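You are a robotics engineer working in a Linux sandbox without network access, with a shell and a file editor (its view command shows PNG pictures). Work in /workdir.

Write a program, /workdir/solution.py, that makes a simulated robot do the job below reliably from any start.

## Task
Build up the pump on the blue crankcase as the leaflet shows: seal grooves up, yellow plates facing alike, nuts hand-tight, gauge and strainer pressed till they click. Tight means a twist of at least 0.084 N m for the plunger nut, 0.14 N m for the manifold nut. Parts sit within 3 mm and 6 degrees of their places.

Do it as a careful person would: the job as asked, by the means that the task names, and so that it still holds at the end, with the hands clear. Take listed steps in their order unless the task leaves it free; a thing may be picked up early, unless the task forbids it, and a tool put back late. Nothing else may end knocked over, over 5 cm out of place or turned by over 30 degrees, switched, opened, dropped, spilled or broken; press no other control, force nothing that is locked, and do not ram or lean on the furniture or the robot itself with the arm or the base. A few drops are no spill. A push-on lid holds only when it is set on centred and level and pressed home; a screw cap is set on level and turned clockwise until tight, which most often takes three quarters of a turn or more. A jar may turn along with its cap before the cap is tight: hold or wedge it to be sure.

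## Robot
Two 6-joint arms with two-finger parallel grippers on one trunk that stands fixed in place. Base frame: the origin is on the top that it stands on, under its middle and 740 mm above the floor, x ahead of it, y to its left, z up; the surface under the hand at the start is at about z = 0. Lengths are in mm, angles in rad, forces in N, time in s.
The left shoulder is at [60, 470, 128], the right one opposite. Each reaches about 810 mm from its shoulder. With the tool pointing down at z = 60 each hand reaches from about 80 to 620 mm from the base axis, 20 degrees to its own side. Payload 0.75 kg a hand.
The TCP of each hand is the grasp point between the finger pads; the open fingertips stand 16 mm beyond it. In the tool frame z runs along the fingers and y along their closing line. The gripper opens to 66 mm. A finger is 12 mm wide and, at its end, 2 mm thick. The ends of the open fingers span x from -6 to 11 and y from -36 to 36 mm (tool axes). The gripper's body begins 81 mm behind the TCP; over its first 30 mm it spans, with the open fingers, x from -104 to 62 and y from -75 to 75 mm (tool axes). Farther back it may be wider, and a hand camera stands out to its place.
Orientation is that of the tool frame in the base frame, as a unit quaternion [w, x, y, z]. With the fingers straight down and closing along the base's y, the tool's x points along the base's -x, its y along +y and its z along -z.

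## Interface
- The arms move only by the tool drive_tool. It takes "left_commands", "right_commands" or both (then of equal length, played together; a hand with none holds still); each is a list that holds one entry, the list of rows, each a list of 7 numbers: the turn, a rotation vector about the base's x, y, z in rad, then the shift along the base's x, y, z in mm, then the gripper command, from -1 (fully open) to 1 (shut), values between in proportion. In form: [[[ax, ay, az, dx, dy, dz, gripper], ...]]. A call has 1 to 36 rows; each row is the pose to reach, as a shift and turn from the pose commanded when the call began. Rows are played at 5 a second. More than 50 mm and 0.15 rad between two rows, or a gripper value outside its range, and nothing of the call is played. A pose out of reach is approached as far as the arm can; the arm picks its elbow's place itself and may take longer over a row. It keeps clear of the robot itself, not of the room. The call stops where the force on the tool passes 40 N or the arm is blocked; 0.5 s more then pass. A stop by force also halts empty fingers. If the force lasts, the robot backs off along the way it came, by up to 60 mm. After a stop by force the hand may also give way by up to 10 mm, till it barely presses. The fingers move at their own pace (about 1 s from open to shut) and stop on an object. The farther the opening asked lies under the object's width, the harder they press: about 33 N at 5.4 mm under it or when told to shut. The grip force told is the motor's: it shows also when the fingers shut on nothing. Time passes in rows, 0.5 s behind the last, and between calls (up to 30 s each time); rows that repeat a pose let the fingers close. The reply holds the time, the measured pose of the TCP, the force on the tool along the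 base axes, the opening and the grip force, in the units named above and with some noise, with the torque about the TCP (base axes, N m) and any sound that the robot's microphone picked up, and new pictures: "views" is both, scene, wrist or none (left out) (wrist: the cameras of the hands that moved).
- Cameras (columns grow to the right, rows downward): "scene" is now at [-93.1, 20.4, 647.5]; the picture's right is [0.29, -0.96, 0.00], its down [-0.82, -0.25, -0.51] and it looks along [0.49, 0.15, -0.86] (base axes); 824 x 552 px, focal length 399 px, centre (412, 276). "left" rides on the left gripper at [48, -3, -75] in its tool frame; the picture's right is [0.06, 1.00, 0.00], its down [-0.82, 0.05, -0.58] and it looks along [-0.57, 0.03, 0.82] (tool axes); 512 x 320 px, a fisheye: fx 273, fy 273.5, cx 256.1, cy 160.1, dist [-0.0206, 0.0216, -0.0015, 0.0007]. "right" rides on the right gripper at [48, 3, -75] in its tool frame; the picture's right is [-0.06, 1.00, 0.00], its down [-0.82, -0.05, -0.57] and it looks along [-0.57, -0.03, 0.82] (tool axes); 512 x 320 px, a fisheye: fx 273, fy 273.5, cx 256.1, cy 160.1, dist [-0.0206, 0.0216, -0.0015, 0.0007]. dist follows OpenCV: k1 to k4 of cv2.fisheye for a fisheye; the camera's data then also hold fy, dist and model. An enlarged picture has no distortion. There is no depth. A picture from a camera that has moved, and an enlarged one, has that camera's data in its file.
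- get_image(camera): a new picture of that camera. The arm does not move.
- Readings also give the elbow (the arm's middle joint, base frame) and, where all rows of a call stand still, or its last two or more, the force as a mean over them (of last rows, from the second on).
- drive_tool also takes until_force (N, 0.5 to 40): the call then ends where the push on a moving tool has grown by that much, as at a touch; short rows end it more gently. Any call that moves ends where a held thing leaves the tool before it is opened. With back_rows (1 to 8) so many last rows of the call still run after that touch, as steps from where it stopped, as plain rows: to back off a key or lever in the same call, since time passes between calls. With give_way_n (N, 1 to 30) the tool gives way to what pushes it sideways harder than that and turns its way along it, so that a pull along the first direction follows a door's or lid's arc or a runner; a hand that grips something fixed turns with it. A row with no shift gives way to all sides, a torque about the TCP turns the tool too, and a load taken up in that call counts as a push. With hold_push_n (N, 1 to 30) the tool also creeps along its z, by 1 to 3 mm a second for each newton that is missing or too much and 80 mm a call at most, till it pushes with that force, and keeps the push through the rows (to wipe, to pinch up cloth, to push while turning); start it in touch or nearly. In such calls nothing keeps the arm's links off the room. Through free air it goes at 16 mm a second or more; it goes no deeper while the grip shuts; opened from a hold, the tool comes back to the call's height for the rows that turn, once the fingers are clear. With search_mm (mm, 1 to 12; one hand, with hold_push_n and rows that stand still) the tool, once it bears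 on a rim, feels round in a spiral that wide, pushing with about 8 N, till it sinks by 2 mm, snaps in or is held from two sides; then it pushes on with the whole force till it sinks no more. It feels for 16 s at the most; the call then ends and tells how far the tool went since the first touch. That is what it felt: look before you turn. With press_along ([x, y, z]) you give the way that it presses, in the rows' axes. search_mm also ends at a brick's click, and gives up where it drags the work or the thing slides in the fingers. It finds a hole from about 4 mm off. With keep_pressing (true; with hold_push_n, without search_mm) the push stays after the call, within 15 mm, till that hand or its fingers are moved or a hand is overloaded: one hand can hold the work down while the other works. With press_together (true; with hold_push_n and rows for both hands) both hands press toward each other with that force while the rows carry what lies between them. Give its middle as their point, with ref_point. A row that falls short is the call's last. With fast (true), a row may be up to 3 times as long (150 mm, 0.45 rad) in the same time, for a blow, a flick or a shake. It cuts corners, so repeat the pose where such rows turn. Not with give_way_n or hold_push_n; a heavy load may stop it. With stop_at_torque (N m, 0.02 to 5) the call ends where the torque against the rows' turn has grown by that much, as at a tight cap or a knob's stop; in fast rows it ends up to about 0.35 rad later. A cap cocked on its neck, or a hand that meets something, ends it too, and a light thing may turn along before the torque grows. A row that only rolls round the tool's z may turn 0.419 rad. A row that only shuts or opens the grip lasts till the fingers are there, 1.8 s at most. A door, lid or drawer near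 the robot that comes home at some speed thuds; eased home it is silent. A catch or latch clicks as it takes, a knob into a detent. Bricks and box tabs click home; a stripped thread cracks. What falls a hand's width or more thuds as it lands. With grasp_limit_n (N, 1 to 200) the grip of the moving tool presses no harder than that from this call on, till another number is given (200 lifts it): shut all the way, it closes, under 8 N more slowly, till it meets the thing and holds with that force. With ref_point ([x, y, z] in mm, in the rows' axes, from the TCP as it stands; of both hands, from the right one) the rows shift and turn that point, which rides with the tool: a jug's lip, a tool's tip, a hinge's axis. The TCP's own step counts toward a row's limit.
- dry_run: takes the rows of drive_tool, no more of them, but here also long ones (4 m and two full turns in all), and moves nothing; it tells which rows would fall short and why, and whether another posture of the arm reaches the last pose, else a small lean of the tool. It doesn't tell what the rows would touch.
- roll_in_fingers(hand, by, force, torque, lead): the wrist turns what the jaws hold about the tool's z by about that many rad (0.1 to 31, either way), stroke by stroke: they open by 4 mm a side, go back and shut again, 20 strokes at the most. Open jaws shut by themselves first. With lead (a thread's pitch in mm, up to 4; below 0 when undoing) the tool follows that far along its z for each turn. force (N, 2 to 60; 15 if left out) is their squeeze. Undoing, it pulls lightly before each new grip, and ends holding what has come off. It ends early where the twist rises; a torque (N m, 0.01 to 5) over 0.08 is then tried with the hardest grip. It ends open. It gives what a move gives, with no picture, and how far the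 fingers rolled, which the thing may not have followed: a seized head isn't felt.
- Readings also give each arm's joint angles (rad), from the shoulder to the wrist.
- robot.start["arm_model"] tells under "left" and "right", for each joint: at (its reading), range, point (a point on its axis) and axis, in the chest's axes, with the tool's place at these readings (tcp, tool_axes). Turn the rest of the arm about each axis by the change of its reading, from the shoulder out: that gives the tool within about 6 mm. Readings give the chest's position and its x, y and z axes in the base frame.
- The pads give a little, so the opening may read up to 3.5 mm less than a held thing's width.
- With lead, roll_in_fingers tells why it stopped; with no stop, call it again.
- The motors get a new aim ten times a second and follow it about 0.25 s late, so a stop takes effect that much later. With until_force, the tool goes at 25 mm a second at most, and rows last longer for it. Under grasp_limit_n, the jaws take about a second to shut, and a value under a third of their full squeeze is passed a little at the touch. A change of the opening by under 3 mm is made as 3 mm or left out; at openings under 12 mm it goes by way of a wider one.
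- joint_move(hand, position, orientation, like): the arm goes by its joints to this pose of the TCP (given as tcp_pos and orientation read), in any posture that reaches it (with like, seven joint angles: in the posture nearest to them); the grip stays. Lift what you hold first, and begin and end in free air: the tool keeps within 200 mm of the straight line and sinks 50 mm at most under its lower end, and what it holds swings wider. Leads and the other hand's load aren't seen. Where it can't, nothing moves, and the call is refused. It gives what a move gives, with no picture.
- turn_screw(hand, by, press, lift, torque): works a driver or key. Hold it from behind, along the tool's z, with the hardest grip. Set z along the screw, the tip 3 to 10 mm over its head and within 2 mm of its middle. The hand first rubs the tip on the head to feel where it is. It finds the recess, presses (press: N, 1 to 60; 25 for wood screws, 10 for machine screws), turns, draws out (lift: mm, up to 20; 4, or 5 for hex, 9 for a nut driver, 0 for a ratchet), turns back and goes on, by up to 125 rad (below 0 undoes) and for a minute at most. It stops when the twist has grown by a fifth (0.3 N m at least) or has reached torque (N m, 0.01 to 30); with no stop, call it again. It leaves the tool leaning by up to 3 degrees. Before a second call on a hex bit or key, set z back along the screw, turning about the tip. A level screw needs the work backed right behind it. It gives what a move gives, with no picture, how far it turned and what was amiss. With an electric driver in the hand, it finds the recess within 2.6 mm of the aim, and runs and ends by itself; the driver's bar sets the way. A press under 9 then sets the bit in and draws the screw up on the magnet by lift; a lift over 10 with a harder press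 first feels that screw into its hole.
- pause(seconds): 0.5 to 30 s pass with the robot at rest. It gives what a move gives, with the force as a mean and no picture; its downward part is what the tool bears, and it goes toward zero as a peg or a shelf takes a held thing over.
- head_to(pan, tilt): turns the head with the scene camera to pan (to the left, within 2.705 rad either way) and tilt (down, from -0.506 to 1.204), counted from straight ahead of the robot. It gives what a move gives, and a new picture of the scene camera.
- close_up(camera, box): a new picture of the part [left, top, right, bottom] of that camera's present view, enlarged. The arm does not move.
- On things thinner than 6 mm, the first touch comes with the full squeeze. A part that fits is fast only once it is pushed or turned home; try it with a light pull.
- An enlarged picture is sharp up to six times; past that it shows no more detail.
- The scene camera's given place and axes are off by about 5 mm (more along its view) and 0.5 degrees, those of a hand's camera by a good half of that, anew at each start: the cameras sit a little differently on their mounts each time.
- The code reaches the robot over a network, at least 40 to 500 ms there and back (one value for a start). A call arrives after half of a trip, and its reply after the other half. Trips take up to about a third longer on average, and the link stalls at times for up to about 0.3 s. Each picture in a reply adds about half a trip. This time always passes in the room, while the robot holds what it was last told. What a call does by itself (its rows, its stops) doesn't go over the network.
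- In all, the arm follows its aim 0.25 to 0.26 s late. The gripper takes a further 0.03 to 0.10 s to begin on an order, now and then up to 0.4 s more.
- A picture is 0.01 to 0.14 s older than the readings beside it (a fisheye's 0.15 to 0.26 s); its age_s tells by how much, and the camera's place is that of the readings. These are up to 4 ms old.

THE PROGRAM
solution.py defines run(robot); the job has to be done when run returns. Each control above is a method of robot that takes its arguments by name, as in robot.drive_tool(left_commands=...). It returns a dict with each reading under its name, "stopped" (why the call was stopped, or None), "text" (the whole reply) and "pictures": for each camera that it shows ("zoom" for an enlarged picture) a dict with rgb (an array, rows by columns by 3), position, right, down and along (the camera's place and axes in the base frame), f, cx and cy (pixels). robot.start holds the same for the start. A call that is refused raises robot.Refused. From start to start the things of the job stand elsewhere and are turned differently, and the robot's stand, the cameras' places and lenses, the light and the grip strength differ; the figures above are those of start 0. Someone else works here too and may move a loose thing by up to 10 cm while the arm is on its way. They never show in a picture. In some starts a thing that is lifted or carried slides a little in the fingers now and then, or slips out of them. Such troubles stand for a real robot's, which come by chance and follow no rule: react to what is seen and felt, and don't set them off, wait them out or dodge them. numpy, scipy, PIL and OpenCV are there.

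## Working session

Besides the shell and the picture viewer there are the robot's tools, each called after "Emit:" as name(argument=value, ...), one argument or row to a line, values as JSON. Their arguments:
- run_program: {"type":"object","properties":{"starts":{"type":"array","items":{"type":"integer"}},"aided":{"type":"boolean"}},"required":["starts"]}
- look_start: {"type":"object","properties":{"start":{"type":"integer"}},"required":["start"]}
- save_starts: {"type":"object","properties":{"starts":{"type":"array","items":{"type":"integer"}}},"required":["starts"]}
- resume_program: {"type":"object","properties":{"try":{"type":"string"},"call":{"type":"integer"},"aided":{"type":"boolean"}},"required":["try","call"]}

Start 0 reads:
time: 0.0
left_tcp_pos: [342.9, 438.6, 334.2]
left_orientation: [-0.008, -0.001, 1.0, 0.001]
left_wrist_force: [-0.2, -0.2, -0.6]
left_wrist_torque: [0.03, -0.03, 0.01]
left_gripper_width: 66.1
left_gripper_force: 0.1
left_joint angles: [0.11, -0.18, 0.0, 1.41, 0.0, 1.927, 0.11]
left_elbow: [64.9, 469.2, 433.9]
right_tcp_pos: [300.3, -470.8, 324.2]
right_orientation: [-0.008, 0.004, 1.0, 0.0]
right_wrist_force: [0.7, 0.2, -0.2]
right_wrist_torque: [0.0, 0.0, -0.01]
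right_gripper_width: 66.1
right_gripper_force: 0.2
right_joint angles: [-0.003, -0.332, 0.0, 1.588, 0.0, 1.902, 0.002]
right_elbow: [17.9, -469.9, 431.0]
chest position: [-0.1, 0.1, 128.1]
chest axes: [[1.0, 0.0, 0.0], [0.0, 1.0, 0.0], [0.0, 0.0, 1.0]]
head pan, tilt: [0.297, 1.038]
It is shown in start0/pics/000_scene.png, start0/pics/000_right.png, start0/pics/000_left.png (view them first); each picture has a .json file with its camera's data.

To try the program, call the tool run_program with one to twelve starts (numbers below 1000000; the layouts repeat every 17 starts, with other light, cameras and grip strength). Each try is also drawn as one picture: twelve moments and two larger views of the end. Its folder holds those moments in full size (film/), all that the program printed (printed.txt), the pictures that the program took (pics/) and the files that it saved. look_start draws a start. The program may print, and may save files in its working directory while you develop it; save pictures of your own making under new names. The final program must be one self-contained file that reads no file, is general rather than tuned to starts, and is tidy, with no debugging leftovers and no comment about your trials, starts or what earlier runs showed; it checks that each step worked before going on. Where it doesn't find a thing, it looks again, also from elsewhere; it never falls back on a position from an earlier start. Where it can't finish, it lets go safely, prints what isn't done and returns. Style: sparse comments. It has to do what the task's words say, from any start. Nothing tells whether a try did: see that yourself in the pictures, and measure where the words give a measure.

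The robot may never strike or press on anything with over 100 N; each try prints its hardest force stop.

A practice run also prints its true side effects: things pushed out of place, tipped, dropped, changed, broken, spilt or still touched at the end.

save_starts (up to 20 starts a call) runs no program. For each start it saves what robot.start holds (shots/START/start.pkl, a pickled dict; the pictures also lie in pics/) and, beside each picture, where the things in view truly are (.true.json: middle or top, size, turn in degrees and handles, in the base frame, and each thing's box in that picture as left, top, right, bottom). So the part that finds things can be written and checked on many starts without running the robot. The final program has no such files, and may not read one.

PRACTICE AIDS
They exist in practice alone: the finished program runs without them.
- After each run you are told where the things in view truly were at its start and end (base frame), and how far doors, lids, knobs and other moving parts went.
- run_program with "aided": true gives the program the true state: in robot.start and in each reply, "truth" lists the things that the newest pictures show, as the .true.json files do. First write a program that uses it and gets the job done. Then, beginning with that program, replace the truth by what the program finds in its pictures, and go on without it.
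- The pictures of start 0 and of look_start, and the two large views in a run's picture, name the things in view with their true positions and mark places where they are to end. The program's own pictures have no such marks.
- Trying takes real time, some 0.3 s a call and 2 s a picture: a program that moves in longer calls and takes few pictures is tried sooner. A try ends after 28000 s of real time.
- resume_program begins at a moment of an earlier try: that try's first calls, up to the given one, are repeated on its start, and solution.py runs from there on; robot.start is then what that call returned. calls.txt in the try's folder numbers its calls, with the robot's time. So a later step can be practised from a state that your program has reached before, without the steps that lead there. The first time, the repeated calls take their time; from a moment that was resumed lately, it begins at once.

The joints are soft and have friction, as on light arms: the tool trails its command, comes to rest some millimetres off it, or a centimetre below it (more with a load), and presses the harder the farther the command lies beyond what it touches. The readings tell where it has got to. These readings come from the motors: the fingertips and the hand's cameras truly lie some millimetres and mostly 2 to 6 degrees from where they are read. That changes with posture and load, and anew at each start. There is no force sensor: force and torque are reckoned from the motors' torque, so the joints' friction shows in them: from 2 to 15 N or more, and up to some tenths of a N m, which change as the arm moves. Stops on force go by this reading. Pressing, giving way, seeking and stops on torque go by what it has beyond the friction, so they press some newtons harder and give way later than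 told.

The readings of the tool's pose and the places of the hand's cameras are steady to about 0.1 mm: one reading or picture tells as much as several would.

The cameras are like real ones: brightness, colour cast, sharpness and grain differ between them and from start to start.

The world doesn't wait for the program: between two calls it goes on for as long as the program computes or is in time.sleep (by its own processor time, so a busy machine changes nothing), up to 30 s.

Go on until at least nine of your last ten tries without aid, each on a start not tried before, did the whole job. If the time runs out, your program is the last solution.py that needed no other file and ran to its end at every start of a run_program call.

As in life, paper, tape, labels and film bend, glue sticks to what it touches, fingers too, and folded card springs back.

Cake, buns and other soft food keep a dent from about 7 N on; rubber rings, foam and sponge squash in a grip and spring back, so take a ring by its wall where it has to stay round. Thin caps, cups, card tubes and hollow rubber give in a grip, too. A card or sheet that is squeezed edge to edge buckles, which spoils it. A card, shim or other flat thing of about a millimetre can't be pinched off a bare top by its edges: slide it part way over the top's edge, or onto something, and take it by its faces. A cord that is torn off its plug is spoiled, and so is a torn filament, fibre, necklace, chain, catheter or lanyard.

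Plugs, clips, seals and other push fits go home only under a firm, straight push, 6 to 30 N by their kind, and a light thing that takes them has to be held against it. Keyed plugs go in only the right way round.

```bash
cd /workdir; ls -laR . | head -50; cat start0/pics/*.json; nproc; free -g; python3 -V
```

```text
.:
total 16
drwxr-xr-x  4 agent agent 4096 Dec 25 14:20 .
drwxr-xr-x 22 root  root  4096 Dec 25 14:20 ..
drwxr-xr-x  2 agent agent 4096 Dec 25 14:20 pics
drwxr-xr-x  3 agent agent 4096 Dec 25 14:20 start0

./pics:
total 8
drwxr-xr-x 2 agent agent 4096 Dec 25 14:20 .
drwxr-xr-x 4 agent agent 4096 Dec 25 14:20 ..

./start0:
total 12
drwxr-xr-x 3 agent agent 4096 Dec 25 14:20 .
drwxr-xr-x 4 agent agent 4096 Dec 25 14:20 ..
drwxr-xr-x 2 agent agent 4096 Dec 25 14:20 pics

./start0/pics:
total 1184
drwxr-xr-x 2 agent agent   4096 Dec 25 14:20 .
drwxr-xr-x 3 agent agent   4096 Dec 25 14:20 ..
-rw-r--r-- 1 agent agent    271 Jan  1  1970 000_left.json
-rw-r--r-- 1 agent agent 238910 Jan  1  1970 000_left.png
-rw-r--r-- 1 agent agent    275 Jan  1  1970 000_right.json
-rw-r--r-- 1 agent agent 208642 Jan  1  1970 000_right.png
-rw-r--r-- 1 agent agent    192 Jan  1  1970 000_scene.json
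-rw-r--r-- 1 agent agent 739379 Jan  1  1970 000_scene.png
{"position": [296.6, 435.7, 409.8], "right": [-0.0606, 0.9982, 0.001], "down": [0.8253, 0.0495, 0.5625], "along": [0.5614, 0.0349, -0.8268], "f": 273.0, "cx": 256.1, "cy": 160.1, "fy": 273.5, "dist": [-0.0206, 0.0216, -0.0015, 0.0007], "model": "fisheye", "age_s": 0.225}{"position": [254.2, -467.2, 400.1], "right": [0.0665, 0.9978, -0.0034], "down": [0.8257, -0.0532, 0.5616], "along": [0.5602, -0.0402, -0.8274], "f": 273.0, "cx": 256.1, "cy": 160.1, "fy": 273.5, "dist": [-0.0206, 0.0216, -0.0015, 0.0007], "model": "fisheye", "age_s": 0.247}{"position": [-93.1, 20.4, 647.5], "right": [0.2925, -0.9563, 0.0], "down": [-0.824, -0.252, -0.5075], "along": [0.4853, 0.1484, -0.8617], "f": 399.1, "cx": 412.0, "cy": 276.0, "age_s": 0.039}2
               total        used        free      shared  buff/cache   available
Mem:               3           0           3           0           0           3
Swap:              0           0           0
Python 3.13.15
```

View /workdir/start0/pics/000_scene.png

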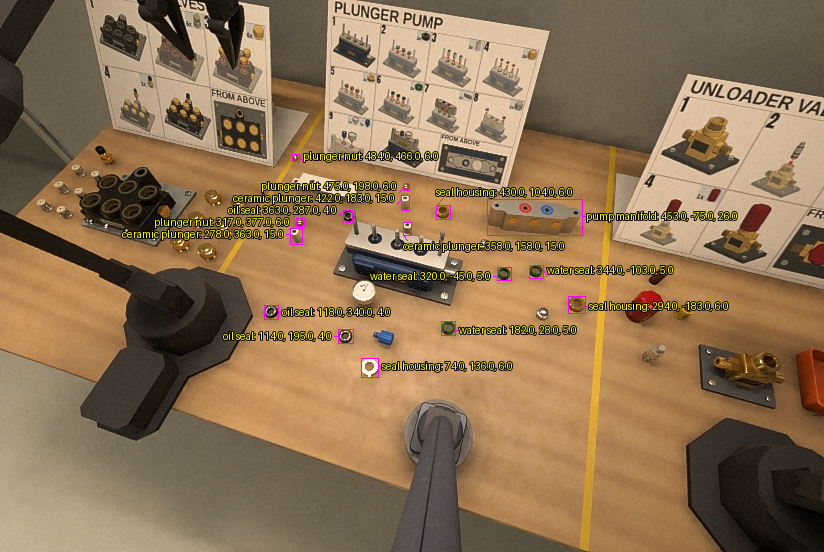

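View /workdir/start0/pics/000_right.png

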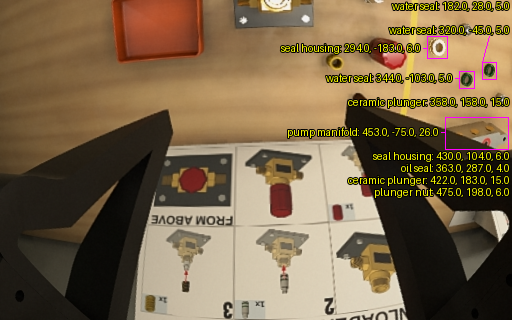

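View /workdir/start0/pics/000_left.png

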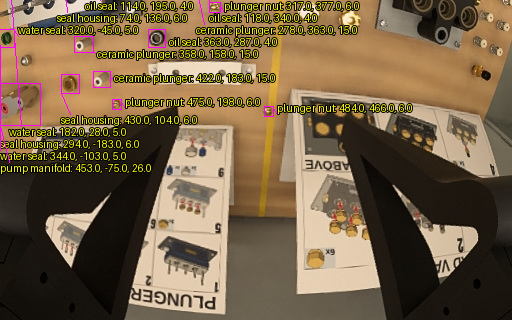

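Emit:
save_starts(
  starts=[0,1,2,3,4,5,6,7,8,9,10,11,12,13,14,15,16],
)

```text
shots/0: start.pkl, pics/000_scene.true.json, pics/000_right.true.json, pics/000_left.true.json
shots/1: start.pkl, pics/000_scene.true.json, pics/000_right.true.json, pics/000_left.true.json
shots/2: start.pkl, pics/000_scene.true.json, pics/000_right.true.json, pics/000_left.true.json
shots/3: start.pkl, pics/000_scene.true.json, pics/000_right.true.json, pics/000_left.true.json
shots/4: start.pkl, pics/000_scene.true.json, pics/000_right.true.json, pics/000_left.true.json
shots/5: start.pkl, pics/000_scene.true.json, pics/000_right.true.json, pics/000_left.true.json
shots/6: start.pkl, pics/000_scene.true.json, pics/000_right.true.json, pics/000_left.true.json
shots/7: start.pkl, pics/000_scene.true.json, pics/000_right.true.json, pics/000_left.true.json
shots/8: start.pkl, pics/000_scene.true.json, pics/000_right.true.json, pics/000_left.true.json
shots/9: start.pkl, pics/000_scene.true.json, pics/000_right.true.json, pics/000_left.true.json
shots/10: start.pkl, pics/000_scene.true.json, pics/000_right.true.json, pics/000_left.true.json
shots/11: start.pkl, pics/000_scene.true.json, pics/000_right.true.json, pics/000_left.true.json
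shots/12: start.pkl, pics/000_scene.true.json, pics/000_right.true.json, pics/000_left.true.json
shots/13: start.pkl, pics/000_scene.true.json, pics/000_right.true.json, pics/000_left.true.json
shots/14: start.pkl, pics/000_scene.true.json, pics/000_right.true.json, pics/000_left.true.json
shots/15: start.pkl, pics/000_scene.true.json, pics/000_right.true.json, pics/000_left.true.json
shots/16: start.pkl, pics/000_scene.true.json, pics/000_right.true.json, pics/000_left.true.json
```

```bash
cd /workdir; ls -R shots | head -30; cat shots/0/pics/*scene*.true.json; python3 -c "
import pickle
s=pickle.load(open('shots/0/start.pkl','rb'))
for k,v in s.items():
    if k!='pictures': print(k,v)
print({k:{a:(b if a!='rgb' else b.shape) for a,b in v.items()} for k,v in s['pictures'].items()})
"; pip list 2>/dev/null
```

```text
shots:
0
1
10
11
12
13
14
15
16
2
3
4
5
6
7
8
9

shots/0:
pics
start.pkl

shots/0/pics:
000_left.json
000_left.png
000_left.true.json
000_right.json
000_right.png
000_right.true.json
{"time_s": 0.0, "things": [{"name": "oil seal", "centre": [114.0, 195.0, 4.0], "size": [24.0, 24.0, 9.0], "yaw": 106.0, "tilt": 0, "foot_top_z": [0.0, 9.0], "box": [338, 329, 353, 343]}, {"name": "ceramic plunger", "centre": [358.0, 158.0, 15.0], "size": [16.0, 16.0, 30.0], "yaw": -38.0, "tilt": 0, "foot_top_z": [0.0, 30.0], "box": [403, 222, 411, 235]}, {"name": "seal housing", "centre": [74.0, 136.0, 6.0], "size": [28.0, 28.0, 12.0], "yaw": 48.0, "tilt": 0, "foot_top_z": [0.0, 12.0], "box": [361, 358, 378, 377]}, {"name": "water seal", "centre": [320.0, -45.0, 5.0], "size": [24.0, 24.0, 9.0], "yaw": -178.0, "tilt": 0, "foot_top_z": [0.0, 9.0], "box": [497, 267, 511, 280]}, {"name": "oil seal", "centre": [118.0, 340.0, 4.0], "size": [24.0, 24.0, 9.0], "yaw": 164.0, "tilt":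 0, "foot_top_z": [0.0, 9.0], "box": [264, 305, 278, 319]}, {"name": "ceramic plunger", "centre": [278.0, 363.0, 15.0], "size": [16.0, 16.0, 30.0], "yaw": -100.0, "tilt": 0, "foot_top_z": [0.0, 30.0], "box": [290, 228, 302, 244]}, {"name": "seal housing", "centre": [430.0, 104.0, 6.0], "size": [28.0, 28.0, 12.0], "yaw": -146.0, "tilt": 0, "foot_top_z": [0.0, 12.0], "box": [436, 205, 450, 219]}, {"name": "water seal", "centre": [182.0, 28.0, 5.0], "size": [24.0, 24.0, 9.0], "yaw": -80.0, "tilt": 0, "foot_top_z": [0.0, 9.0], "box": [441, 321, 455, 335]}, {"name": "oil seal", "centre": [363.0, 287.0, 4.0], "size": [24.0, 24.0, 9.0], "yaw": -81.0, "tilt": 0, "foot_top_z": [0.0, 9.0], "box": [343, 210, 352, 222]}, {"name": "ceramic plunger", "centre": [422.0, 183.0, 15.0], "size": [16.0, 16.0, 30.0], "yaw": 82.0, "tilt": 0, "foot_top_z": [0.0, 30.0], "box": [401, 195, 409, 210]}, {"name": "seal housing", "centre": [294.0, -183.0, 6.0], "size": [28.0, 28.0, 12.0], "yaw": 66.0, "tilt": 0, "foot_top_z": [0.0, 12.0], "box": [568, 296, 585, 313]}, {"name": "water seal", "centre": [344.0, -103.0, 5.0], "size": [24.0, 24.0, 9.0], "yaw": -30.0, "tilt": 0, "foot_top_z": [0.0, 9.0], "box": [529, 265, 543, 278]}, {"name": "pump manifold", "centre": [453.0, -75.0, 26.0], "size": [175.0, 38.0, 52.0], "yaw": 100.0, "tilt": 0, "foot_top_z": [0.0, 52.0], "box": [487, 199, 582, 235]}, {"name": "plunger nut", "centre": [475.0, 198.0, 6.0], "size": [13.0, 15.0, 12.0], "yaw": 56.0, "tilt": 0, "foot_top_z": [0.0, 13.0], "box": [403, 183, 409, 190]}, {"name": "plunger nut", "centre": [484.0, 466.0, 6.0], "size": [13.0, 15.0, 12.0], "yaw": 72.0, "tilt": 0, "foot_top_z": [0.0, 13.0], "box": [292, 154, 299, 161]}, {"name": "plunger nut", "centre": [317.0, 377.0, 6.0], "size": [13.0, 15.0, 12.0], "yaw":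 -56.0, "tilt": 0, "foot_top_z": [0.0, 13.0], "box": [296, 218, 304, 226]}]}stopped None
text time: 0.0
left_tcp_pos: [342.9, 438.6, 334.2]
left_orientation: [-0.008, -0.001, 1.0, 0.001]
left_wrist_force: [-0.2, -0.2, -0.6]
left_wrist_torque: [0.03, -0.03, 0.01]
left_gripper_width: 66.1
left_gripper_force: 0.1
left_joint angles: [0.11, -0.18, 0.0, 1.41, 0.0, 1.927, 0.11]
left_elbow: [64.9, 469.2, 433.9]
right_tcp_pos: [300.3, -470.8, 324.2]
right_orientation: [-0.008, 0.004, 1.0, 0.0]
right_wrist_force: [0.7, 0.2, -0.2]
right_wrist_torque: [0.0, 0.0, -0.01]
right_gripper_width: 66.1
right_gripper_force: 0.2
right_joint angles: [-0.003, -0.332, 0.0, 1.588, 0.0, 1.902, 0.002]
right_elbow: [17.9, -469.9, 431.0]
chest position: [-0.1, 0.1, 128.1]
chest axes: [[1.0, 0.0, 0.0], [0.0, 1.0, 0.0], [0.0, 0.0, 1.0]]
head pan, tilt: [0.297, 1.038]
time 0.0
left_tcp_pos [342.9, 438.6, 334.2]
left_orientation [-0.008, -0.001, 1.0, 0.001]
left_wrist_force [-0.2, -0.2, -0.6]
left_wrist_torque [0.03, -0.03, 0.01]
left_gripper_width 66.1
left_gripper_force 0.1
left_joint angles [0.11, -0.18, 0.0, 1.41, 0.0, 1.927, 0.11]
left_elbow [64.9, 469.2, 433.9]
right_tcp_pos [300.3, -470.8, 324.2]
right_orientation [-0.008, 0.004, 1.0, 0.0]
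right_wrist_force [0.7, 0.2, -0.2]
right_wrist_torque [0.0, 0.0, -0.01]
right_gripper_width 66.1
right_gripper_force 0.2
right_joint angles [-0.003, -0.332, 0.0, 1.588, 0.0, 1.902, 0.002]
right_elbow [17.9, -469.9, 431.0]
chest position [-0.1, 0.1, 128.1]
chest axes [[1.0, 0.0, 0.0], [0.0, 1.0, 0.0], [0.0, 0.0, 1.0]]
head pan, tilt [0.297, 1.038]
arm_model {'left': {'at': [0.11065, -0.17925, 0.0, 1.41005, -0.00035, 1.92667, 0.11065], 'range': [[-3.05433, 3.05433], [-1.81514, 1.22173], [0.0, 0.0], [0.03491, 3.10669], [-3.05433, 3.05433], [-1.8326, 2.19911], [-3.05433, 3.05433]], 'point': [[60.0, 470.0, -48.0], [60.0, 470.0, 0.0], [60.0, 470.0, 0.0], [65.1, 469.4, 305.8], [252.5, 448.6, 372.5], [346.2, 438.2, 405.9], [344.5, 438.4, 301.1]], 'axis': [[0.0, 0.0, -1.0], [0.1104, 0.9939, 0.0], [0.0, 0.0, 0.0], [0.1104, 0.9939, 0.0], [-0.937, 0.1041, -0.3334], [0.1103, 0.9939, 0.0004], [0.0159, -0.0021, 0.9999]], 'slides': [False, False, False, False, False, False, False], 'tcp': [343.1, 438.6, 206.1], 'tool_axes': [[-0.9999, -0.0009, 0.0151], [-0.0009, 1.0, 0.0021], [-0.0151, 0.0021, -0.9999]]}, 'right': {'at': [-0.00297, -0.33231, 0.0, 1.58877, -0.00052, 1.90206, 0.00244], 'range': [[-3.05433, 3.05433], [-1.81514, 1.22173], [0.0, 0.0], [0.03491, 3.10669], [-3.05433, 3.05433], [-1.8326, 2.19911], [-3.05433, 3.05433]], 'point': [[60.0, -470.0, -48.0], [60.0, -470.0, 0.0], [60.0, -470.0, 0.0], [18.4, -469.9, 303.0], [208.6, -470.4, 364.9], [303.7, -470.7, 395.8], [301.9, -470.8, 291.1]], 'axis': [[0.0, 0.0, 1.0], [0.003, 1.0, 0.0], [0.0, 0.0, 0.0], [0.003, 1.0, 0.0], [0.951, -0.0028, 0.3092], [0.0031, 1.0, -0.0005], [-0.0169, -0.0004, -0.9999]], 'slides': [False, False, False, False, False, False, False], 'tcp': [300.4, -470.8, 196.1], 'tool_axes': [[-0.9999, 0.0064, 0.0161], [0.0063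, 1.0, -0.0005], [-0.0161, -0.0004, -0.9999]]}}
{'scene': {'position': array([-93.1,  20.4, 647.5]), 'right': array([ 0.2925, -0.9563,  0.    ]), 'down': array([-0.824 , -0.252 , -0.5075]), 'along': array([ 0.4853,  0.1484, -0.8617]), 'f': 399.1, 'cx': 412.0, 'cy': 276.0, 'age_s': 0.039, 'rgb': (552, 824, 3)}, 'right': {'position': array([ 254.2, -467.2,  400.1]), 'right': array([ 0.0665,  0.9978, -0.0034]), 'down': array([ 0.8257, -0.0532,  0.5616]), 'along': array([ 0.5602, -0.0402, -0.8274]), 'f': 273.0, 'cx': 256.1, 'cy': 160.1, 'fy': 273.5, 'dist': array([-0.0206,  0.0216, -0.0015,  0.0007]), 'model': 'fisheye', 'age_s': 0.247, 'rgb': (320, 512, 3)}, 'left': {'position': array([296.6, 435.7, 409.8]), 'right': array([-0.0606,  0.9982,  0.001 ]), 'down': array([0.8253, 0.0495, 0.5625]), 'along': array([ 0.5614,  0.0349, -0.8268]), 'f': 273.0, 'cx': 256.1, 'cy': 160.1, 'fy': 273.5, 'dist': array([-0.0206,  0.0216, -0.0015,  0.0007]), 'model': 'fisheye', 'age_s': 0.225, 'rgb': (320, 512, 3)}}
```

```bash
cd /workdir; python3 -c "
import numpy, scipy, PIL, cv2
print(numpy.__version__, scipy.__version__, PIL.__version__, cv2.__version__)
"; python3 -c "import matplotlib" ; python3 -c "import sklearn"; python3 -c "import torch"; which gcc g++ cc; ls /usr/local/lib/python3.13/site-packages
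cat > solution.py <<'EOF'
import numpy as np
from PIL import Image
def run(robot):
    def cu(box, name):
        r = robot.close_up(camera="scene", box=box)
        p = r["pictures"]["zoom"]
        print(name, {k:(v if k!='rgb' else v.shape) for k,v in p.items()})
        Image.fromarray(p["rgb"]).save(name+".png")
    r = robot.head_to(pan=0.297, tilt=0.75)
    print(r["text"])
    cu([290,100,570,340], "a")
    cu([320,140,440,230], "b")
    cu([420,140,540,230], "c")
    cu([320,210,440,300], "d")
    cu([420,210,540,300], "e")
    cu([320,260,440,350], "f")
    cu([420,260,540,350], "g")
    r = robot.head_to(pan=0.297, tilt=1.038)
    cu([320,200,480,320], "h")
    cu([470,170,610,260], "i")
    cu([320,270,480,390], "j")
    cu([480,250,620,340], "k")
    cu([270,140,430,250], "l")
    print(robot.start.get("truth"))
EOF
```

```text
2.3.5 1.16.1 12.3.0 4.12.0Traceback (most recent call last):
  File "<string>", line 1, in <module>
    import matplotlib
ModuleNotFoundError: No module named 'matplotlib'
Traceback (most recent call last):
  File "<string>", line 1, in <module>
    import sklearn
ModuleNotFoundError: No module named 'sklearn'
Traceback (most recent call last):
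  File "<string>", line 1, in <module>
    import torch
ModuleNotFoundError: No module named 'torch'
which: no gcc in (/usr/local/sbin:/usr/local/bin:/usr/sbin:/usr/bin:/sbin:/bin)
which: no g++ in (/usr/local/sbin:/usr/local/bin:/usr/sbin:/usr/bin:/sbin:/bin)
which: no cc in (/usr/local/sbin:/usr/local/bin:/usr/sbin:/usr/bin:/sbin:/bin)
```

Emit:
run_program(
  starts=[0],
  aided=true,
)

```text
start 0: the program ran to its end; ended at 8 s after 14 calls; force stops 0; side effects: none; picture: runs/002_start0/film.png
truly, at the start (base frame, mm): oil seal middle [114.0, 195.0, 4.0], turned 106.0 degrees; ceramic plunger middle [358.0, 158.0, 15.0], turned -38.0 degrees; seal housing middle [74.0, 136.0, 6.0], turned 48.0 degrees; water seal middle [320.0, -45.0, 5.0], turned -178.0 degrees; oil seal middle [118.0, 340.0, 4.0], turned 164.0 degrees; ceramic plunger middle [278.0, 363.0, 15.0], turned -100.0 degrees; seal housing middle [430.0, 104.0, 6.0], turned -146.0 degrees; water seal middle [182.0, 28.0, 5.0], turned -80.0 degrees; oil seal middle [363.0, 287.0, 4.0], turned -81.0 degrees; ceramic plunger middle [422.0, 183.0, 15.0], turned 82.0 degrees; seal housing middle [294.0, -183.0, 6.0], turned 66.0 degrees; water seal middle [344.0, -103.0, 5.0], turned -30.0 degrees; pump manifold middle [453.0, -75.0, 26.0], turned 100.0 degrees; plunger nut middle [475.0, 198.0, 6.0], turned 56.0 degrees; plunger nut middle [484.0, 466.0, 6.0], turned 72.0 degrees; plunger nut middle [317.0, 377.0, 6.0], turned -56.0 degrees
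truly, at the end (base frame, mm): oil seal middle [114.0, 195.0, 4.0], turned 106.0 degrees; ceramic plunger middle [358.0, 158.0, 15.0], turned -38.0 degrees; seal housing middle [74.0, 136.0, 6.0], turned 48.0 degrees; water seal middle [320.0, -45.0, 5.0], turned -178.0 degrees; oil seal middle [118.0, 340.0, 4.0], turned 164.0 degrees; ceramic plunger middle [278.0, 363.0, 15.0], turned -100.0 degrees; seal housing middle [430.0, 104.0, 6.0], turned -146.0 degrees; water seal middle [182.0, 28.0, 5.0], turned -80.0 degrees; oil seal middle [363.0, 287.0, 4.0], turned -81.0 degrees; ceramic plunger middle [422.0, 183.0, 15.0], turned 82.0 degrees; seal housing middle [294.0, -183.0, 6.0], turned 66.0 degrees; water seal middle [344.0, -103.0, 5.0], turned -30.0 degrees; pump manifold middle [453.0, -75.0, 26.0], turned 100.0 degrees; plunger nut middle [475.0, 198.0, 6.0], turned 56.0 degrees; plunger nut middle [484.0, 466.0, 6.0], turned 72.0 degrees; plunger nut middle [317.0, 377.0, 6.0], turned -56.0 degrees
349.2, 'cx': -400.2, 'cy': 164.2, 'age_s': 0.026, 'rgb': (552, 824, 3)}
l {'position': array([-93.1,  20.4, 647.6]), 'right': array([ 0.2925, -0.9563,  0.    ]), 'down': array([-0.8238, -0.252 , -0.5078]), 'along': array([ 0.4856,  0.1485, -0.8615]), 'f': 2002.9, 'cx': 723.1, 'cy': 682.5, 'age_s': 0.04, 'rgb': (552, 824, 3)}
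[{'name': 'oil seal', 'centre': [114.0, 195.0, 4.0], 'size': [24.0, 24.0, 9.0], 'yaw': 106.0, 'tilt': 0, 'foot_top_z': [0.0, 9.0]}, {'name': 'ceramic plunger', 'centre': [358.0, 158.0, 15.0], 'size': [16.0, 16.0, 30.0], 'yaw': -38.0, 'tilt': 0, 'foot_top_z': [0.0, 30.0]}, {'name': 'seal housing', 'centre': [74.0, 136.0, 6.0], 'size': [28.0, 28.0, 12.0], 'yaw': 48.0, 'tilt': 0, 'foot_top_z': [0.0, 12.0]}, {'name': 'water seal', 'centre': [320.0, -45.0, 5.0], 'size': [24.0, 24.0, 9.0], 'yaw': -178.0, 'tilt': 0, 'foot_top_z': [0.0, 9.0]}, {'name': 'oil seal', 'centre': [118.0, 340.0, 4.0], 'size': [24.0, 24.0, 9.0], 'yaw': 164.0, 'tilt': 0, 'foot_top_z': [0.0, 9.0]}, {'name': 'ceramic plunger', 'centre': [278.0, 363.0, 15.0], 'size': [16.0, 16.0, 30.0], 'yaw': -100.0, 'tilt': 0, 'foot_top_z': [0.0, 30.0]}, {'name': 'seal housing', 'centre': [430.0, 104.0, 6.0], 'size': [28.0, 28.0, 12.0], 'yaw': -146.0, 'tilt': 0, 'foot_top_z': [0.0, 12.0]}, {'name': 'water seal', 'centre': [182.0, 28.0, 5.0], 'size': [24.0, 24.0, 9.0], 'yaw': -80.0, 'tilt': 0, 'foot_top_z': [0.0, 9.0]}, {'name': 'oil seal', 'centre': [363.0, 287.0, 4.0], 'size': [24.0, 24.0, 9.0], 'yaw': -81.0, 'tilt': 0, 'foot_top_z': [0.0, 9.0]}, {'name': 'ceramic plunger', 'centre': [422.0, 183.0, 15.0], 'size': [16.0, 16.0, 30.0], 'yaw': 82.0, 'tilt': 0, 'foot_top_z': [0.0, 30.0]}, {'name': 'seal housing', 'centre': [294.0, -183.0, 6.0], 'size': [28.0, 28.0, 12.0], 'yaw': 66.0, 'tilt': 0, 'foot_top_z': [0.0, 12.0]}, {'name': 'water seal', 'centre': [344.0, -103.0, 5.0], 'size': [24.0, 24.0, 9.0], 'yaw': -30.0, 'tilt': 0, 'foot_top_z': [0.0, 9.0]}, {'name': 'pump manifold', 'centre': [453.0, -75.0, 26.0], 'size': [175.0, 38.0, 52.0], 'yaw': 100.0, 'tilt': 0, 'foot_top_z': [0.0, 52.0]}, {'name': 'plunger nut', 'centre':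 [475.0, 198.0, 6.0], 'size': [13.0, 15.0, 12.0], 'yaw': 56.0, 'tilt': 0, 'foot_top_z': [0.0, 13.0]}, {'name': 'plunger nut', 'centre': [484.0, 466.0, 6.0], 'size': [13.0, 15.0, 12.0], 'yaw': 72.0, 'tilt': 0, 'foot_top_z': [0.0, 13.0]}, {'name': 'plunger nut', 'centre': [317.0, 377.0, 6.0], 'size': [13.0, 15.0, 12.0], 'yaw': -56.0, 'tilt': 0, 'foot_top_z': [0.0, 13.0]}]
```

```bash
cd /workdir; ls -R runs/002_start0; cat runs/002_start0/calls.txt; head -c 1500 runs/002_start0/printed.txt
```

```text
runs/002_start0:
a.png
b.png
c.png
calls.txt
d.png
e.png
f.png
film
film.png
g.png
h.png
i.png
j.png
k.png
l.png
pics
printed.txt
solution.py

runs/002_start0/film:
00_0s.png
01_0s.png
02_1s.png
03_1s.png
04_1s.png
05_1s.png
06_6s.png
07_6s.png
08_6s.png
09_6s.png
10_8s.png
11_8s.png

runs/002_start0/pics:
000_left.json
000_left.png
000_right.json
000_right.png
000_scene.json
000_scene.png
001_scene.json
001_scene.png
002_zoom.json
002_zoom.png
003_zoom.json
003_zoom.png
004_zoom.json
004_zoom.png
005_zoom.json
005_zoom.png
006_zoom.json
006_zoom.png
007_zoom.json
007_zoom.png
008_zoom.json
008_zoom.png
009_scene.json
009_scene.png
010_zoom.json
010_zoom.png
011_zoom.json
011_zoom.png
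012_zoom.json
012_zoom.png
013_zoom.json
013_zoom.png
014_zoom.json
014_zoom.png
1 1.3 s head_to
2 1.4 s close_up
3 1.8 s close_up
4 2.2 s close_up
5 2.7 s close_up
6 3.1 s close_up
7 3.5 s close_up
8 3.9 s close_up
9 5.6 s head_to
10 5.7 s close_up
11 6.1 s close_up
12 6.7 s close_up
13 7.1 s close_up
14 7.6 s close_up
time: 1.3
left_tcp_pos: [342.9, 438.6, 334.2]
left_orientation: [-0.008, -0.001, 1.0, 0.001]
left_wrist_force: [2.5, -0.4, 1.2]
left_wrist_torque: [0.05, 0.05, -0.03]
left_gripper_width: 66.1
left_gripper_force: 0.0
left_joint angles: [0.11, -0.18, 0.0, 1.41, 0.0, 1.927, 0.11]
left_elbow: [64.9, 469.2, 433.9]
right_tcp_pos: [300.5, -470.0, 324.0]
right_orientation: [-0.008, 0.003, 1.0, 0.002]
right_wrist_force: [0.7, 0.8, 0.3]
right_wrist_torque: [-0.05, 0.1, -0.11]
right_gripper_width: 66.1
right_gripper_force: 0.1
right_joint angles: [-0.003, -0.332, 0.0, 1.588, 0.003, 1.902, 0.002]
right_elbow: [17.9, -469.9, 431.0]
chest position: [-0.1, 0.1, 128.1]
chest axes: [[1.0, 0.0, 0.0], [0.0, 1.0, 0.0], [0.0, 0.0, 1.0]]
head pan, tilt: [0.297, 0.749]
a {'position': array([-76.8,  25.4, 670.2]), 'right': array([ 0.2925, -0.9563,  0.    ]), 'down': array([-0.6515, -0.1992, -0.7321]), 'along': array([ 0.7   ,  0.2141, -0.6812]), 'f': 918.0, 'cx': 370.6, 'cy': 404.8, 'age_s': 0.029, 'rgb': (552, 824, 3)}
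b {'position': array([-76.8,  25.4, 670.2]), 'right': array([ 0.2925, -0.9563,  0.    ]), 'down': array([-0.6514, -0.1992, -0.7321]), 'along': array([ 0.7001,  0.2141, -0.6812]), 'f': 2448.0, 'cx': 608.3, 'cy': 834.1, 'age_s': 0.029, 'rgb': (552, 824, 3)}
c {'position': array([-76.8,  25.4, 670.2]), 'right': array([ 0.2925, -0.9563,  0.    ]), 'down': array([-0.6514, -0.1992, -0.7321]), 'along': array([ 0.7001,  0.2141, -0.6812]), 'f': 2448.0, 'cx': -5.1, 'cy': 834.1, 'age_s': 0.04, 
```

View /workdir/runs/002_start0/a.png

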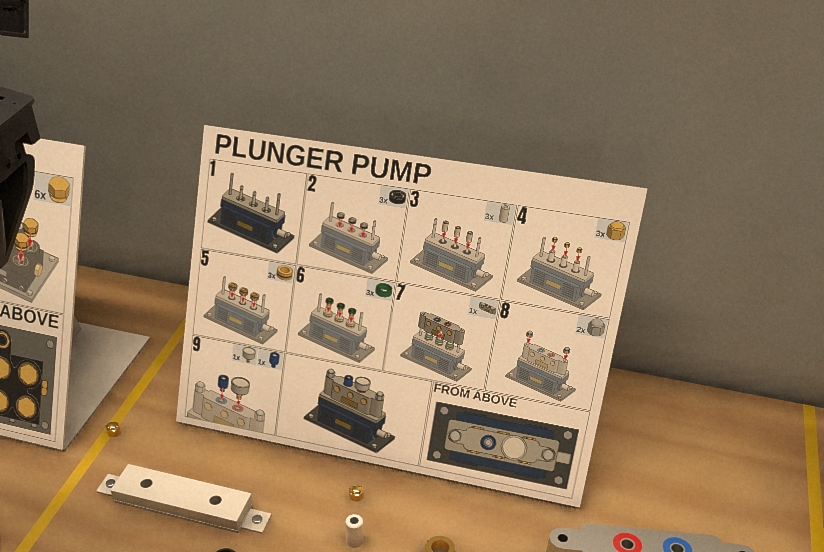

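View /workdir/runs/002_start0/b.png

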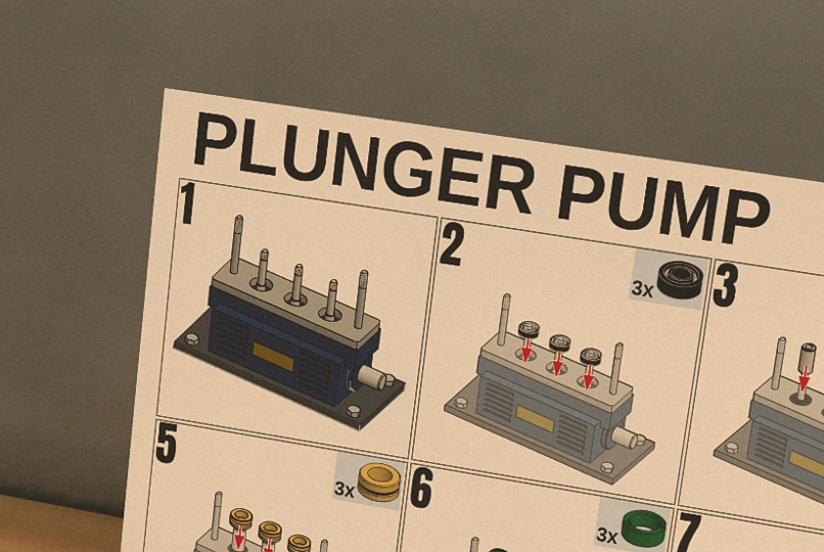

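View /workdir/runs/002_start0/d.png

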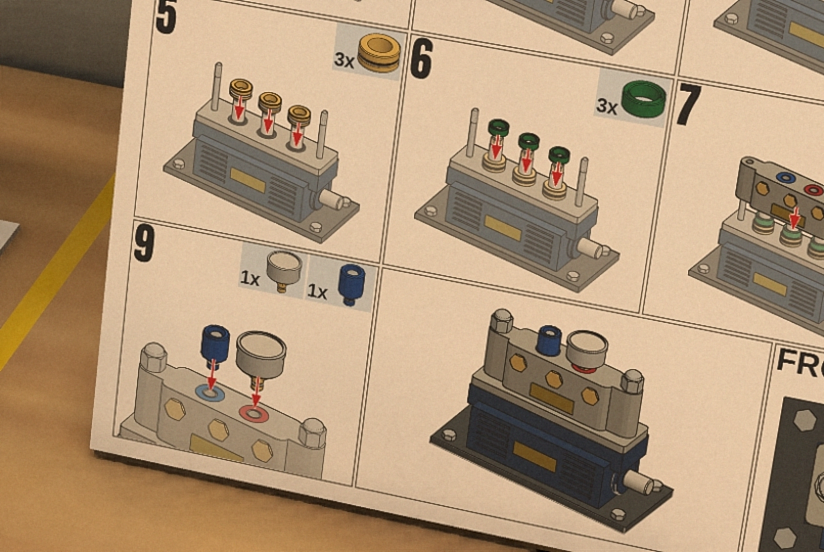

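View /workdir/runs/002_start0/e.png

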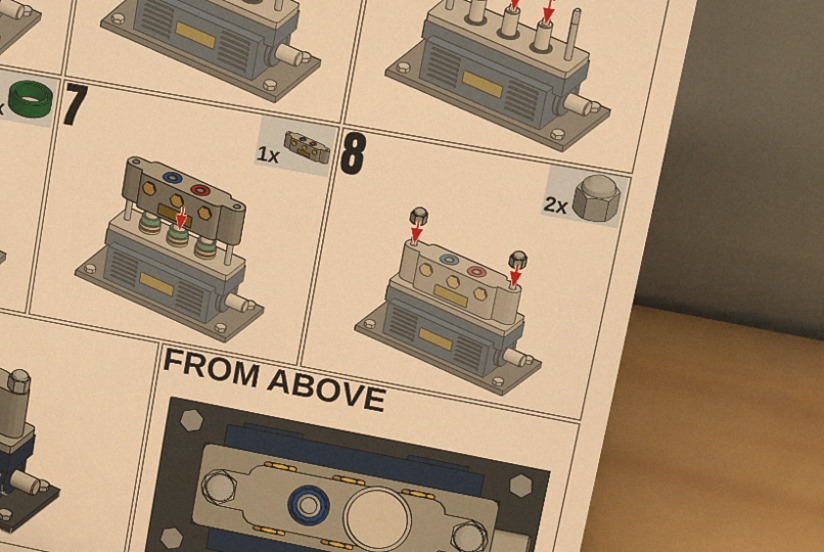

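View /workdir/runs/002_start0/h.png

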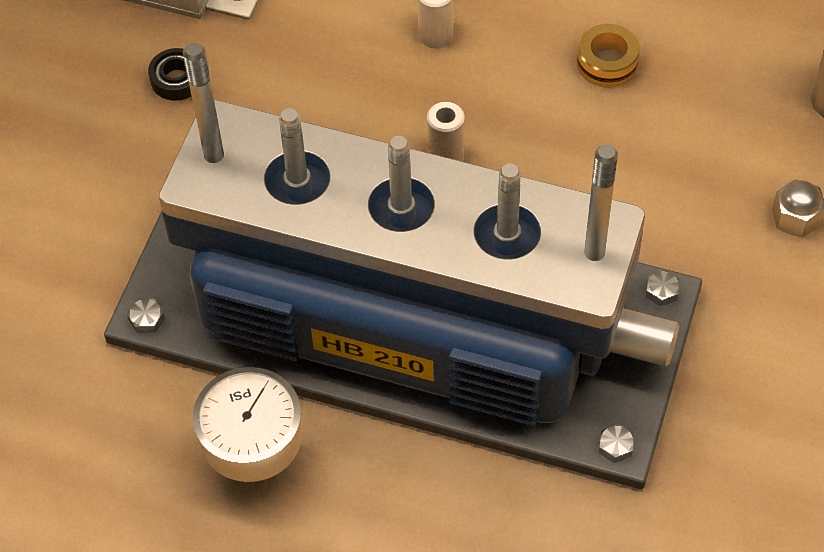

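View /workdir/runs/002_start0/i.png

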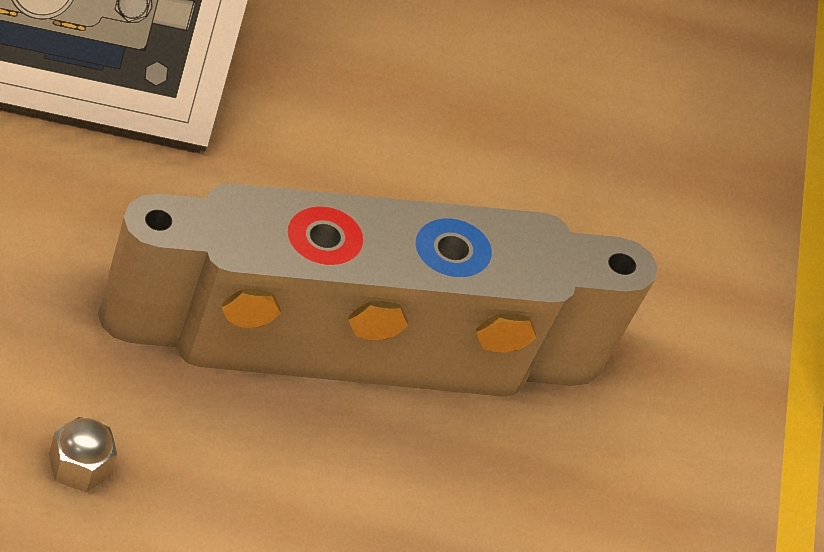

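View /workdir/runs/002_start0/j.png

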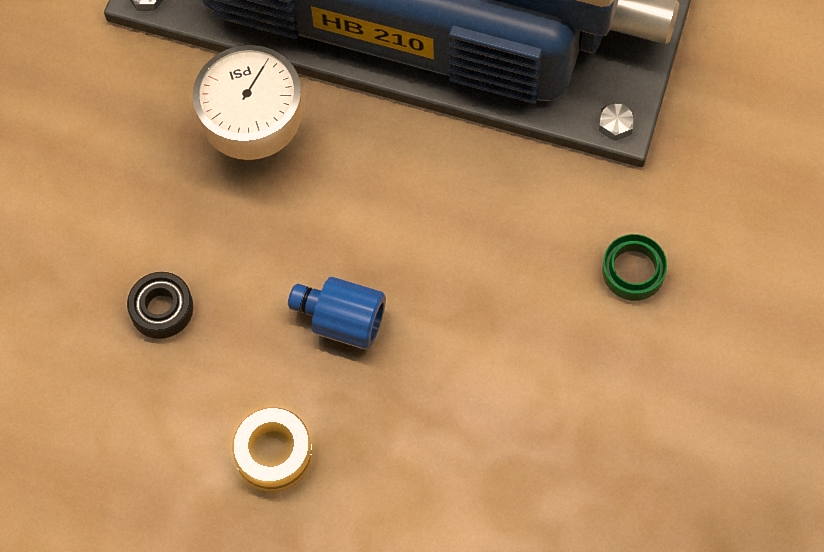

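View /workdir/runs/002_start0/k.png

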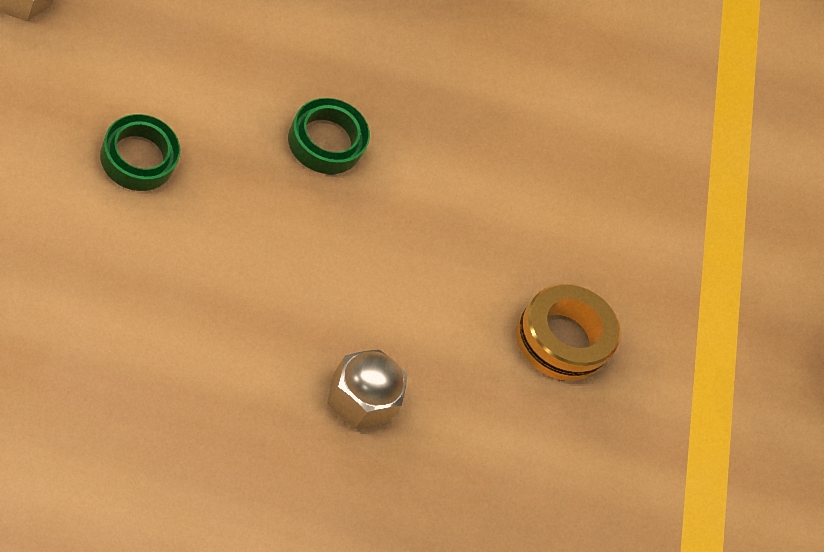

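View /workdir/runs/002_start0/film.png

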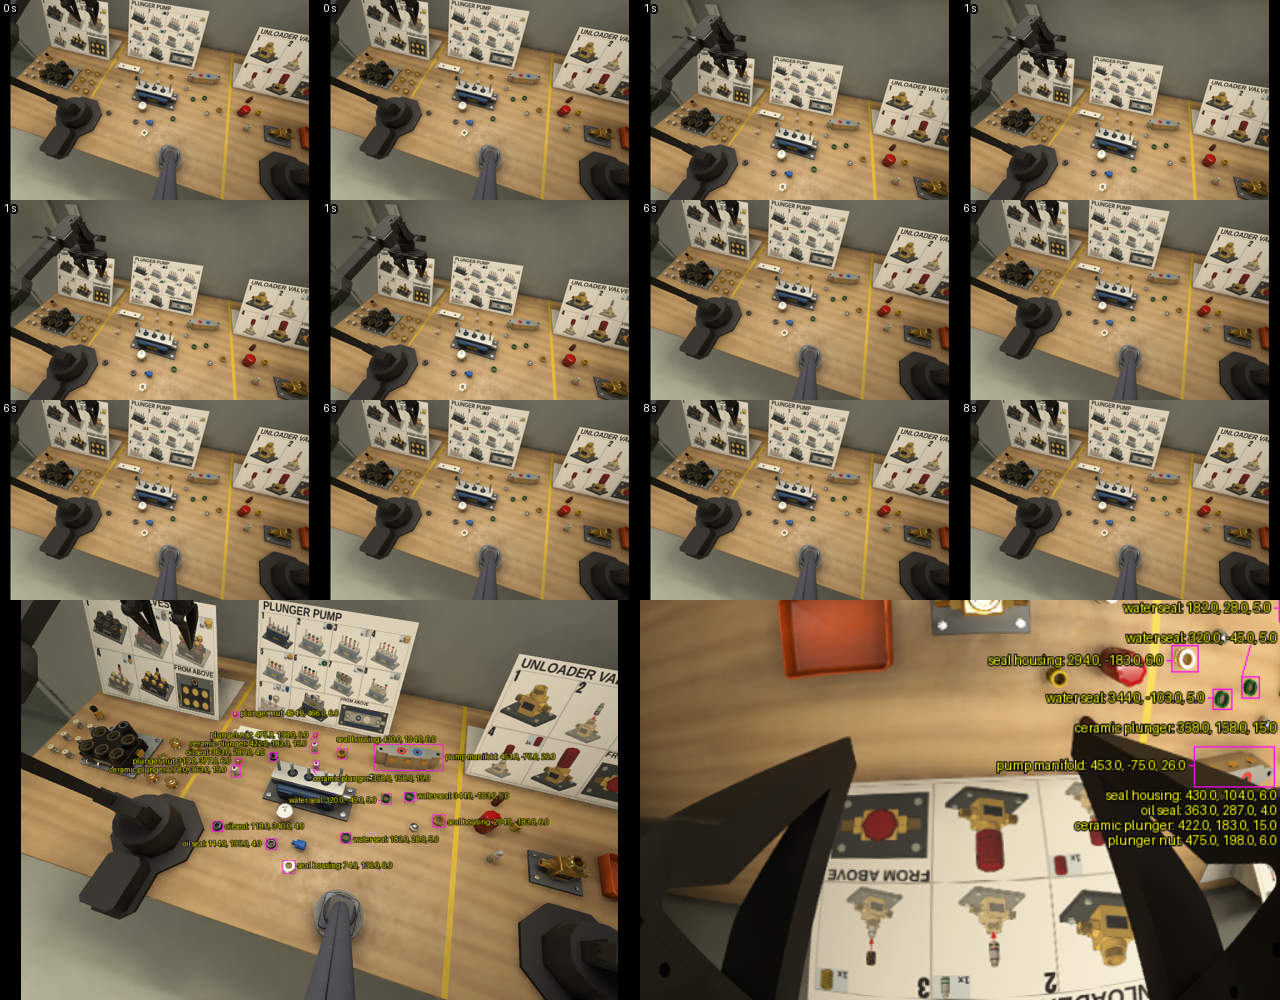

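```bash
cd /workdir; mkdir -p tmp; cat > tmp/mont.py <<'EOF'
import pickle, numpy as np, cv2, json
for g,ss in enumerate([range(0,4),range(4,8),range(8,12),range(12,16),[16]]):
    ims=[]
    for s in ss:
        d=pickle.load(open(f'shots/{s}/start.pkl','rb'))
        im=d['pictures']['scene']['rgb'][:,:,::-1].copy()
        cv2.putText(im,str(s),(10,540),0,1,(0,255,255),2)
        ims.append(im)
    while len(ims)<4: ims.append(ims[0]*0)
    cv2.imwrite(f'tmp/m{g}.png',np.vstack([np.hstack(ims[:2]),np.hstack(ims[2:])]))
for s in range(17):
    d=pickle.load(open(f'shots/{s}/start.pkl','rb'))
    print(s,d['head pan, tilt'] if 'head pan, tilt' in d else '',d['left_tcp_pos'],d['right_tcp_pos'],d['pictures']['scene']['position'],d['pictures']['scene']['f'],d['pictures']['left']['f'], d['chest position'])
    seen={}
    for c in ['scene','left','right']:
        for t in json.load(open(f'shots/{s}/pics/000_{c}.true.json'))['things']:
            seen[(t['name'],tuple(t['centre']))]=t
    for k,t in seen.items():
        if t['tilt'] or t['name'] not in ('oil seal','water seal','seal housing','ceramic plunger','plunger nut'):
            print('   ',t['name'],t['centre'],t['size'],t['yaw'],t['tilt'],t['foot_top_z'], {k:v for k,v in t.items() if k not in ('name','centre','size','yaw','tilt','foot_top_z','box')})
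EOF
python3 tmp/mont.py
```

```text
0 [0.297, 1.038] [342.9, 438.6, 334.2] [300.3, -470.8, 324.2] [-93.1  20.4 647.5] 399.1 273.0 [-0.1, 0.1, 128.1]
    pump manifold [453.0, -75.0, 26.0] [175.0, 38.0, 52.0] 100.0 0 [0.0, 52.0] {}
1 [0.11, 0.866] [367.7, 345.1, 276.6] [300.3, -470.0, 323.9] [-80.8   8.8 661.9] 321.2 273.0 [-0.0, -0.1, 128.0]
    pump manifold [456.0, -106.0, 26.0] [175.0, 38.0, 52.0] -91.0 0 [0.0, 52.0] {}
2 [-0.058, 1.068] [277.5, 80.9, 275.2] [329.5, -125.3, 275.3] [-93.1  -3.8 647.1] 383.4 273.0 [-0.2, -0.1, 128.1]
    pump manifold [432.0, -282.0, 26.0] [175.0, 38.0, 52.0] -67.0 0 [0.0, 52.0] {}
3 [0.054, 0.956] [298.4, 190.6, 315.9] [278.8, -71.4, 274.8] [-85.8   4.1 654.9] 320.2 273.0 [0.0, -0.0, 128.1]
    pump manifold [434.0, -134.0, 26.0] [175.0, 38.0, 52.0] 79.0 0 [0.0, 52.0] {}
4 [0.079, 1.044] [291.6, 201.2, 276.2] [282.8, -51.2, 274.6] [-90.7   5.5 647. ] 389.2 273.0 [0.0, 0.0, 128.0]
    pump manifold [370.0, -282.0, 26.0] [175.0, 38.0, 52.0] 10.0 0 [0.0, 52.0] {}
5 [0.668, 0.979] [283.5, 308.8, 316.9] [300.0, -469.5, 324.4] [-102.8   45.2  653.3] 348.7 273.0 [-0.1, 0.1, 128.0]
    pump manifold [50.0, 157.0, 26.0] [175.0, 38.0, 52.0] 85.0 0 [0.0, 52.0] {}
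6 [-0.136, 0.88] [275.4, 86.1, 275.2] [307.0, -175.3, 307.3] [-81.8 -10.8 660.9] 322.8 273.0 [0.0, 0.0, 127.9]
    pump manifold [336.0, -345.0, 26.0] [175.0, 38.0, 52.0] 14.0 0 [0.0, 52.0] {}
7 [0.068, 1.018] [307.5, 175.6, 276.1] [282.1, -58.0, 275.1] [-89.7   4.8 650.6] 424.2 273.0 [-0.1, 0.1, 128.0]
    pump manifold [291.0, -159.0, 26.0] [175.0, 38.0, 52.0] -105.0 0 [0.0, 52.0] {}
8 [0.126, 1.087] [259.1, 130.2, 310.8] [314.4, -160.7, 275.6] [-94.9   8.1 645.8] 351.1 273.0 [-0.1, -0.2, 128.0]
    pump manifold [441.0, -150.0, 26.0] [175.0, 38.0, 52.0] -72.0 0 [0.0, 52.0] {}
9 [-0.265, 1.089] [283.9, 52.1, 274.7] [310.3, -168.7, 275.8] [-96.8 -17.2 645.6] 330.5 273.0 [-0.1, 0.0, 128.0]
    pump manifold [21.0, -182.0, 26.0] [175.0, 38.0, 52.0] 52.0 0 [0.0, 52.0] {}
10 [-0.175, 1.201] [396.2, 471.1, 292.5] [303.1, -182.6, 299.1] [-103.7   -9.9  638.8] 332.1 273.0 [-0.1, -0.1, 127.7]
    pump manifold [239.0, -295.0, 26.0] [175.0, 38.0, 52.0] -102.0 0 [0.0, 52.0] {}
11 [-0.017, 1.051] [264.8, 324.9, 323.5] [300.2, -470.1, 324.2] [-91.8  -1.2 648.3] 350.0 273.0 [0.1, -0.0, 128.0]
    pump manifold [274.0, -86.0, 26.0] [175.0, 38.0, 52.0] -72.0 0 [0.0, 52.0] {}
12 [0.112, 1.084] [275.4, 223.6, 320.8] [285.6, -35.5, 277.1] [-94.5   7.3 646. ] 404.0 273.0 [-0.0, 0.2, 128.0]
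    pump manifold [379.0, -208.0, 26.0] [175.0, 38.0, 52.0] 68.0 0 [0.0, 52.0] {}
13 [0.017, 1.079] [320.5, 150.0, 275.5] [322.8, -143.4, 275.5] [-93.8   1.2 646.3] 400.5 273.0 [0.2, -0.1, 128.0]
    pump manifold [420.0, -245.0, 26.0] [175.0, 38.0, 52.0] -24.0 0 [0.0, 52.0] {}
14 [-0.073, 0.925] [333.8, 252.7, 276.4] [300.2, -469.2, 324.0] [-84.   -5.5 657.3] 359.5 273.0 [-0.1, 0.1, 127.9]
    pump manifold [403.0, -64.0, 26.0] [175.0, 38.0, 52.0] 98.0 0 [0.0, 52.0] {}
15 [0.052, 1.201] [308.0, 174.1, 275.9] [322.8, -142.9, 275.5] [-102.9    2.9  638.9] 389.8 273.0 [0.0, -0.0, 128.1]
    pump manifold [413.0, -246.0, 26.0] [175.0, 38.0, 52.0] 94.0 0 [0.0, 52.0] {}
16 [0.112, 1.079] [277.4, 314.0, 350.2] [300.2, -470.2, 324.1] [-94.3   7.3 646.3] 365.3 273.0 [-0.1, 0.0, 128.2]
    pump manifold [363.0, 31.0, 26.0] [175.0, 38.0, 52.0] 67.0 0 [0.0, 52.0] {}
```

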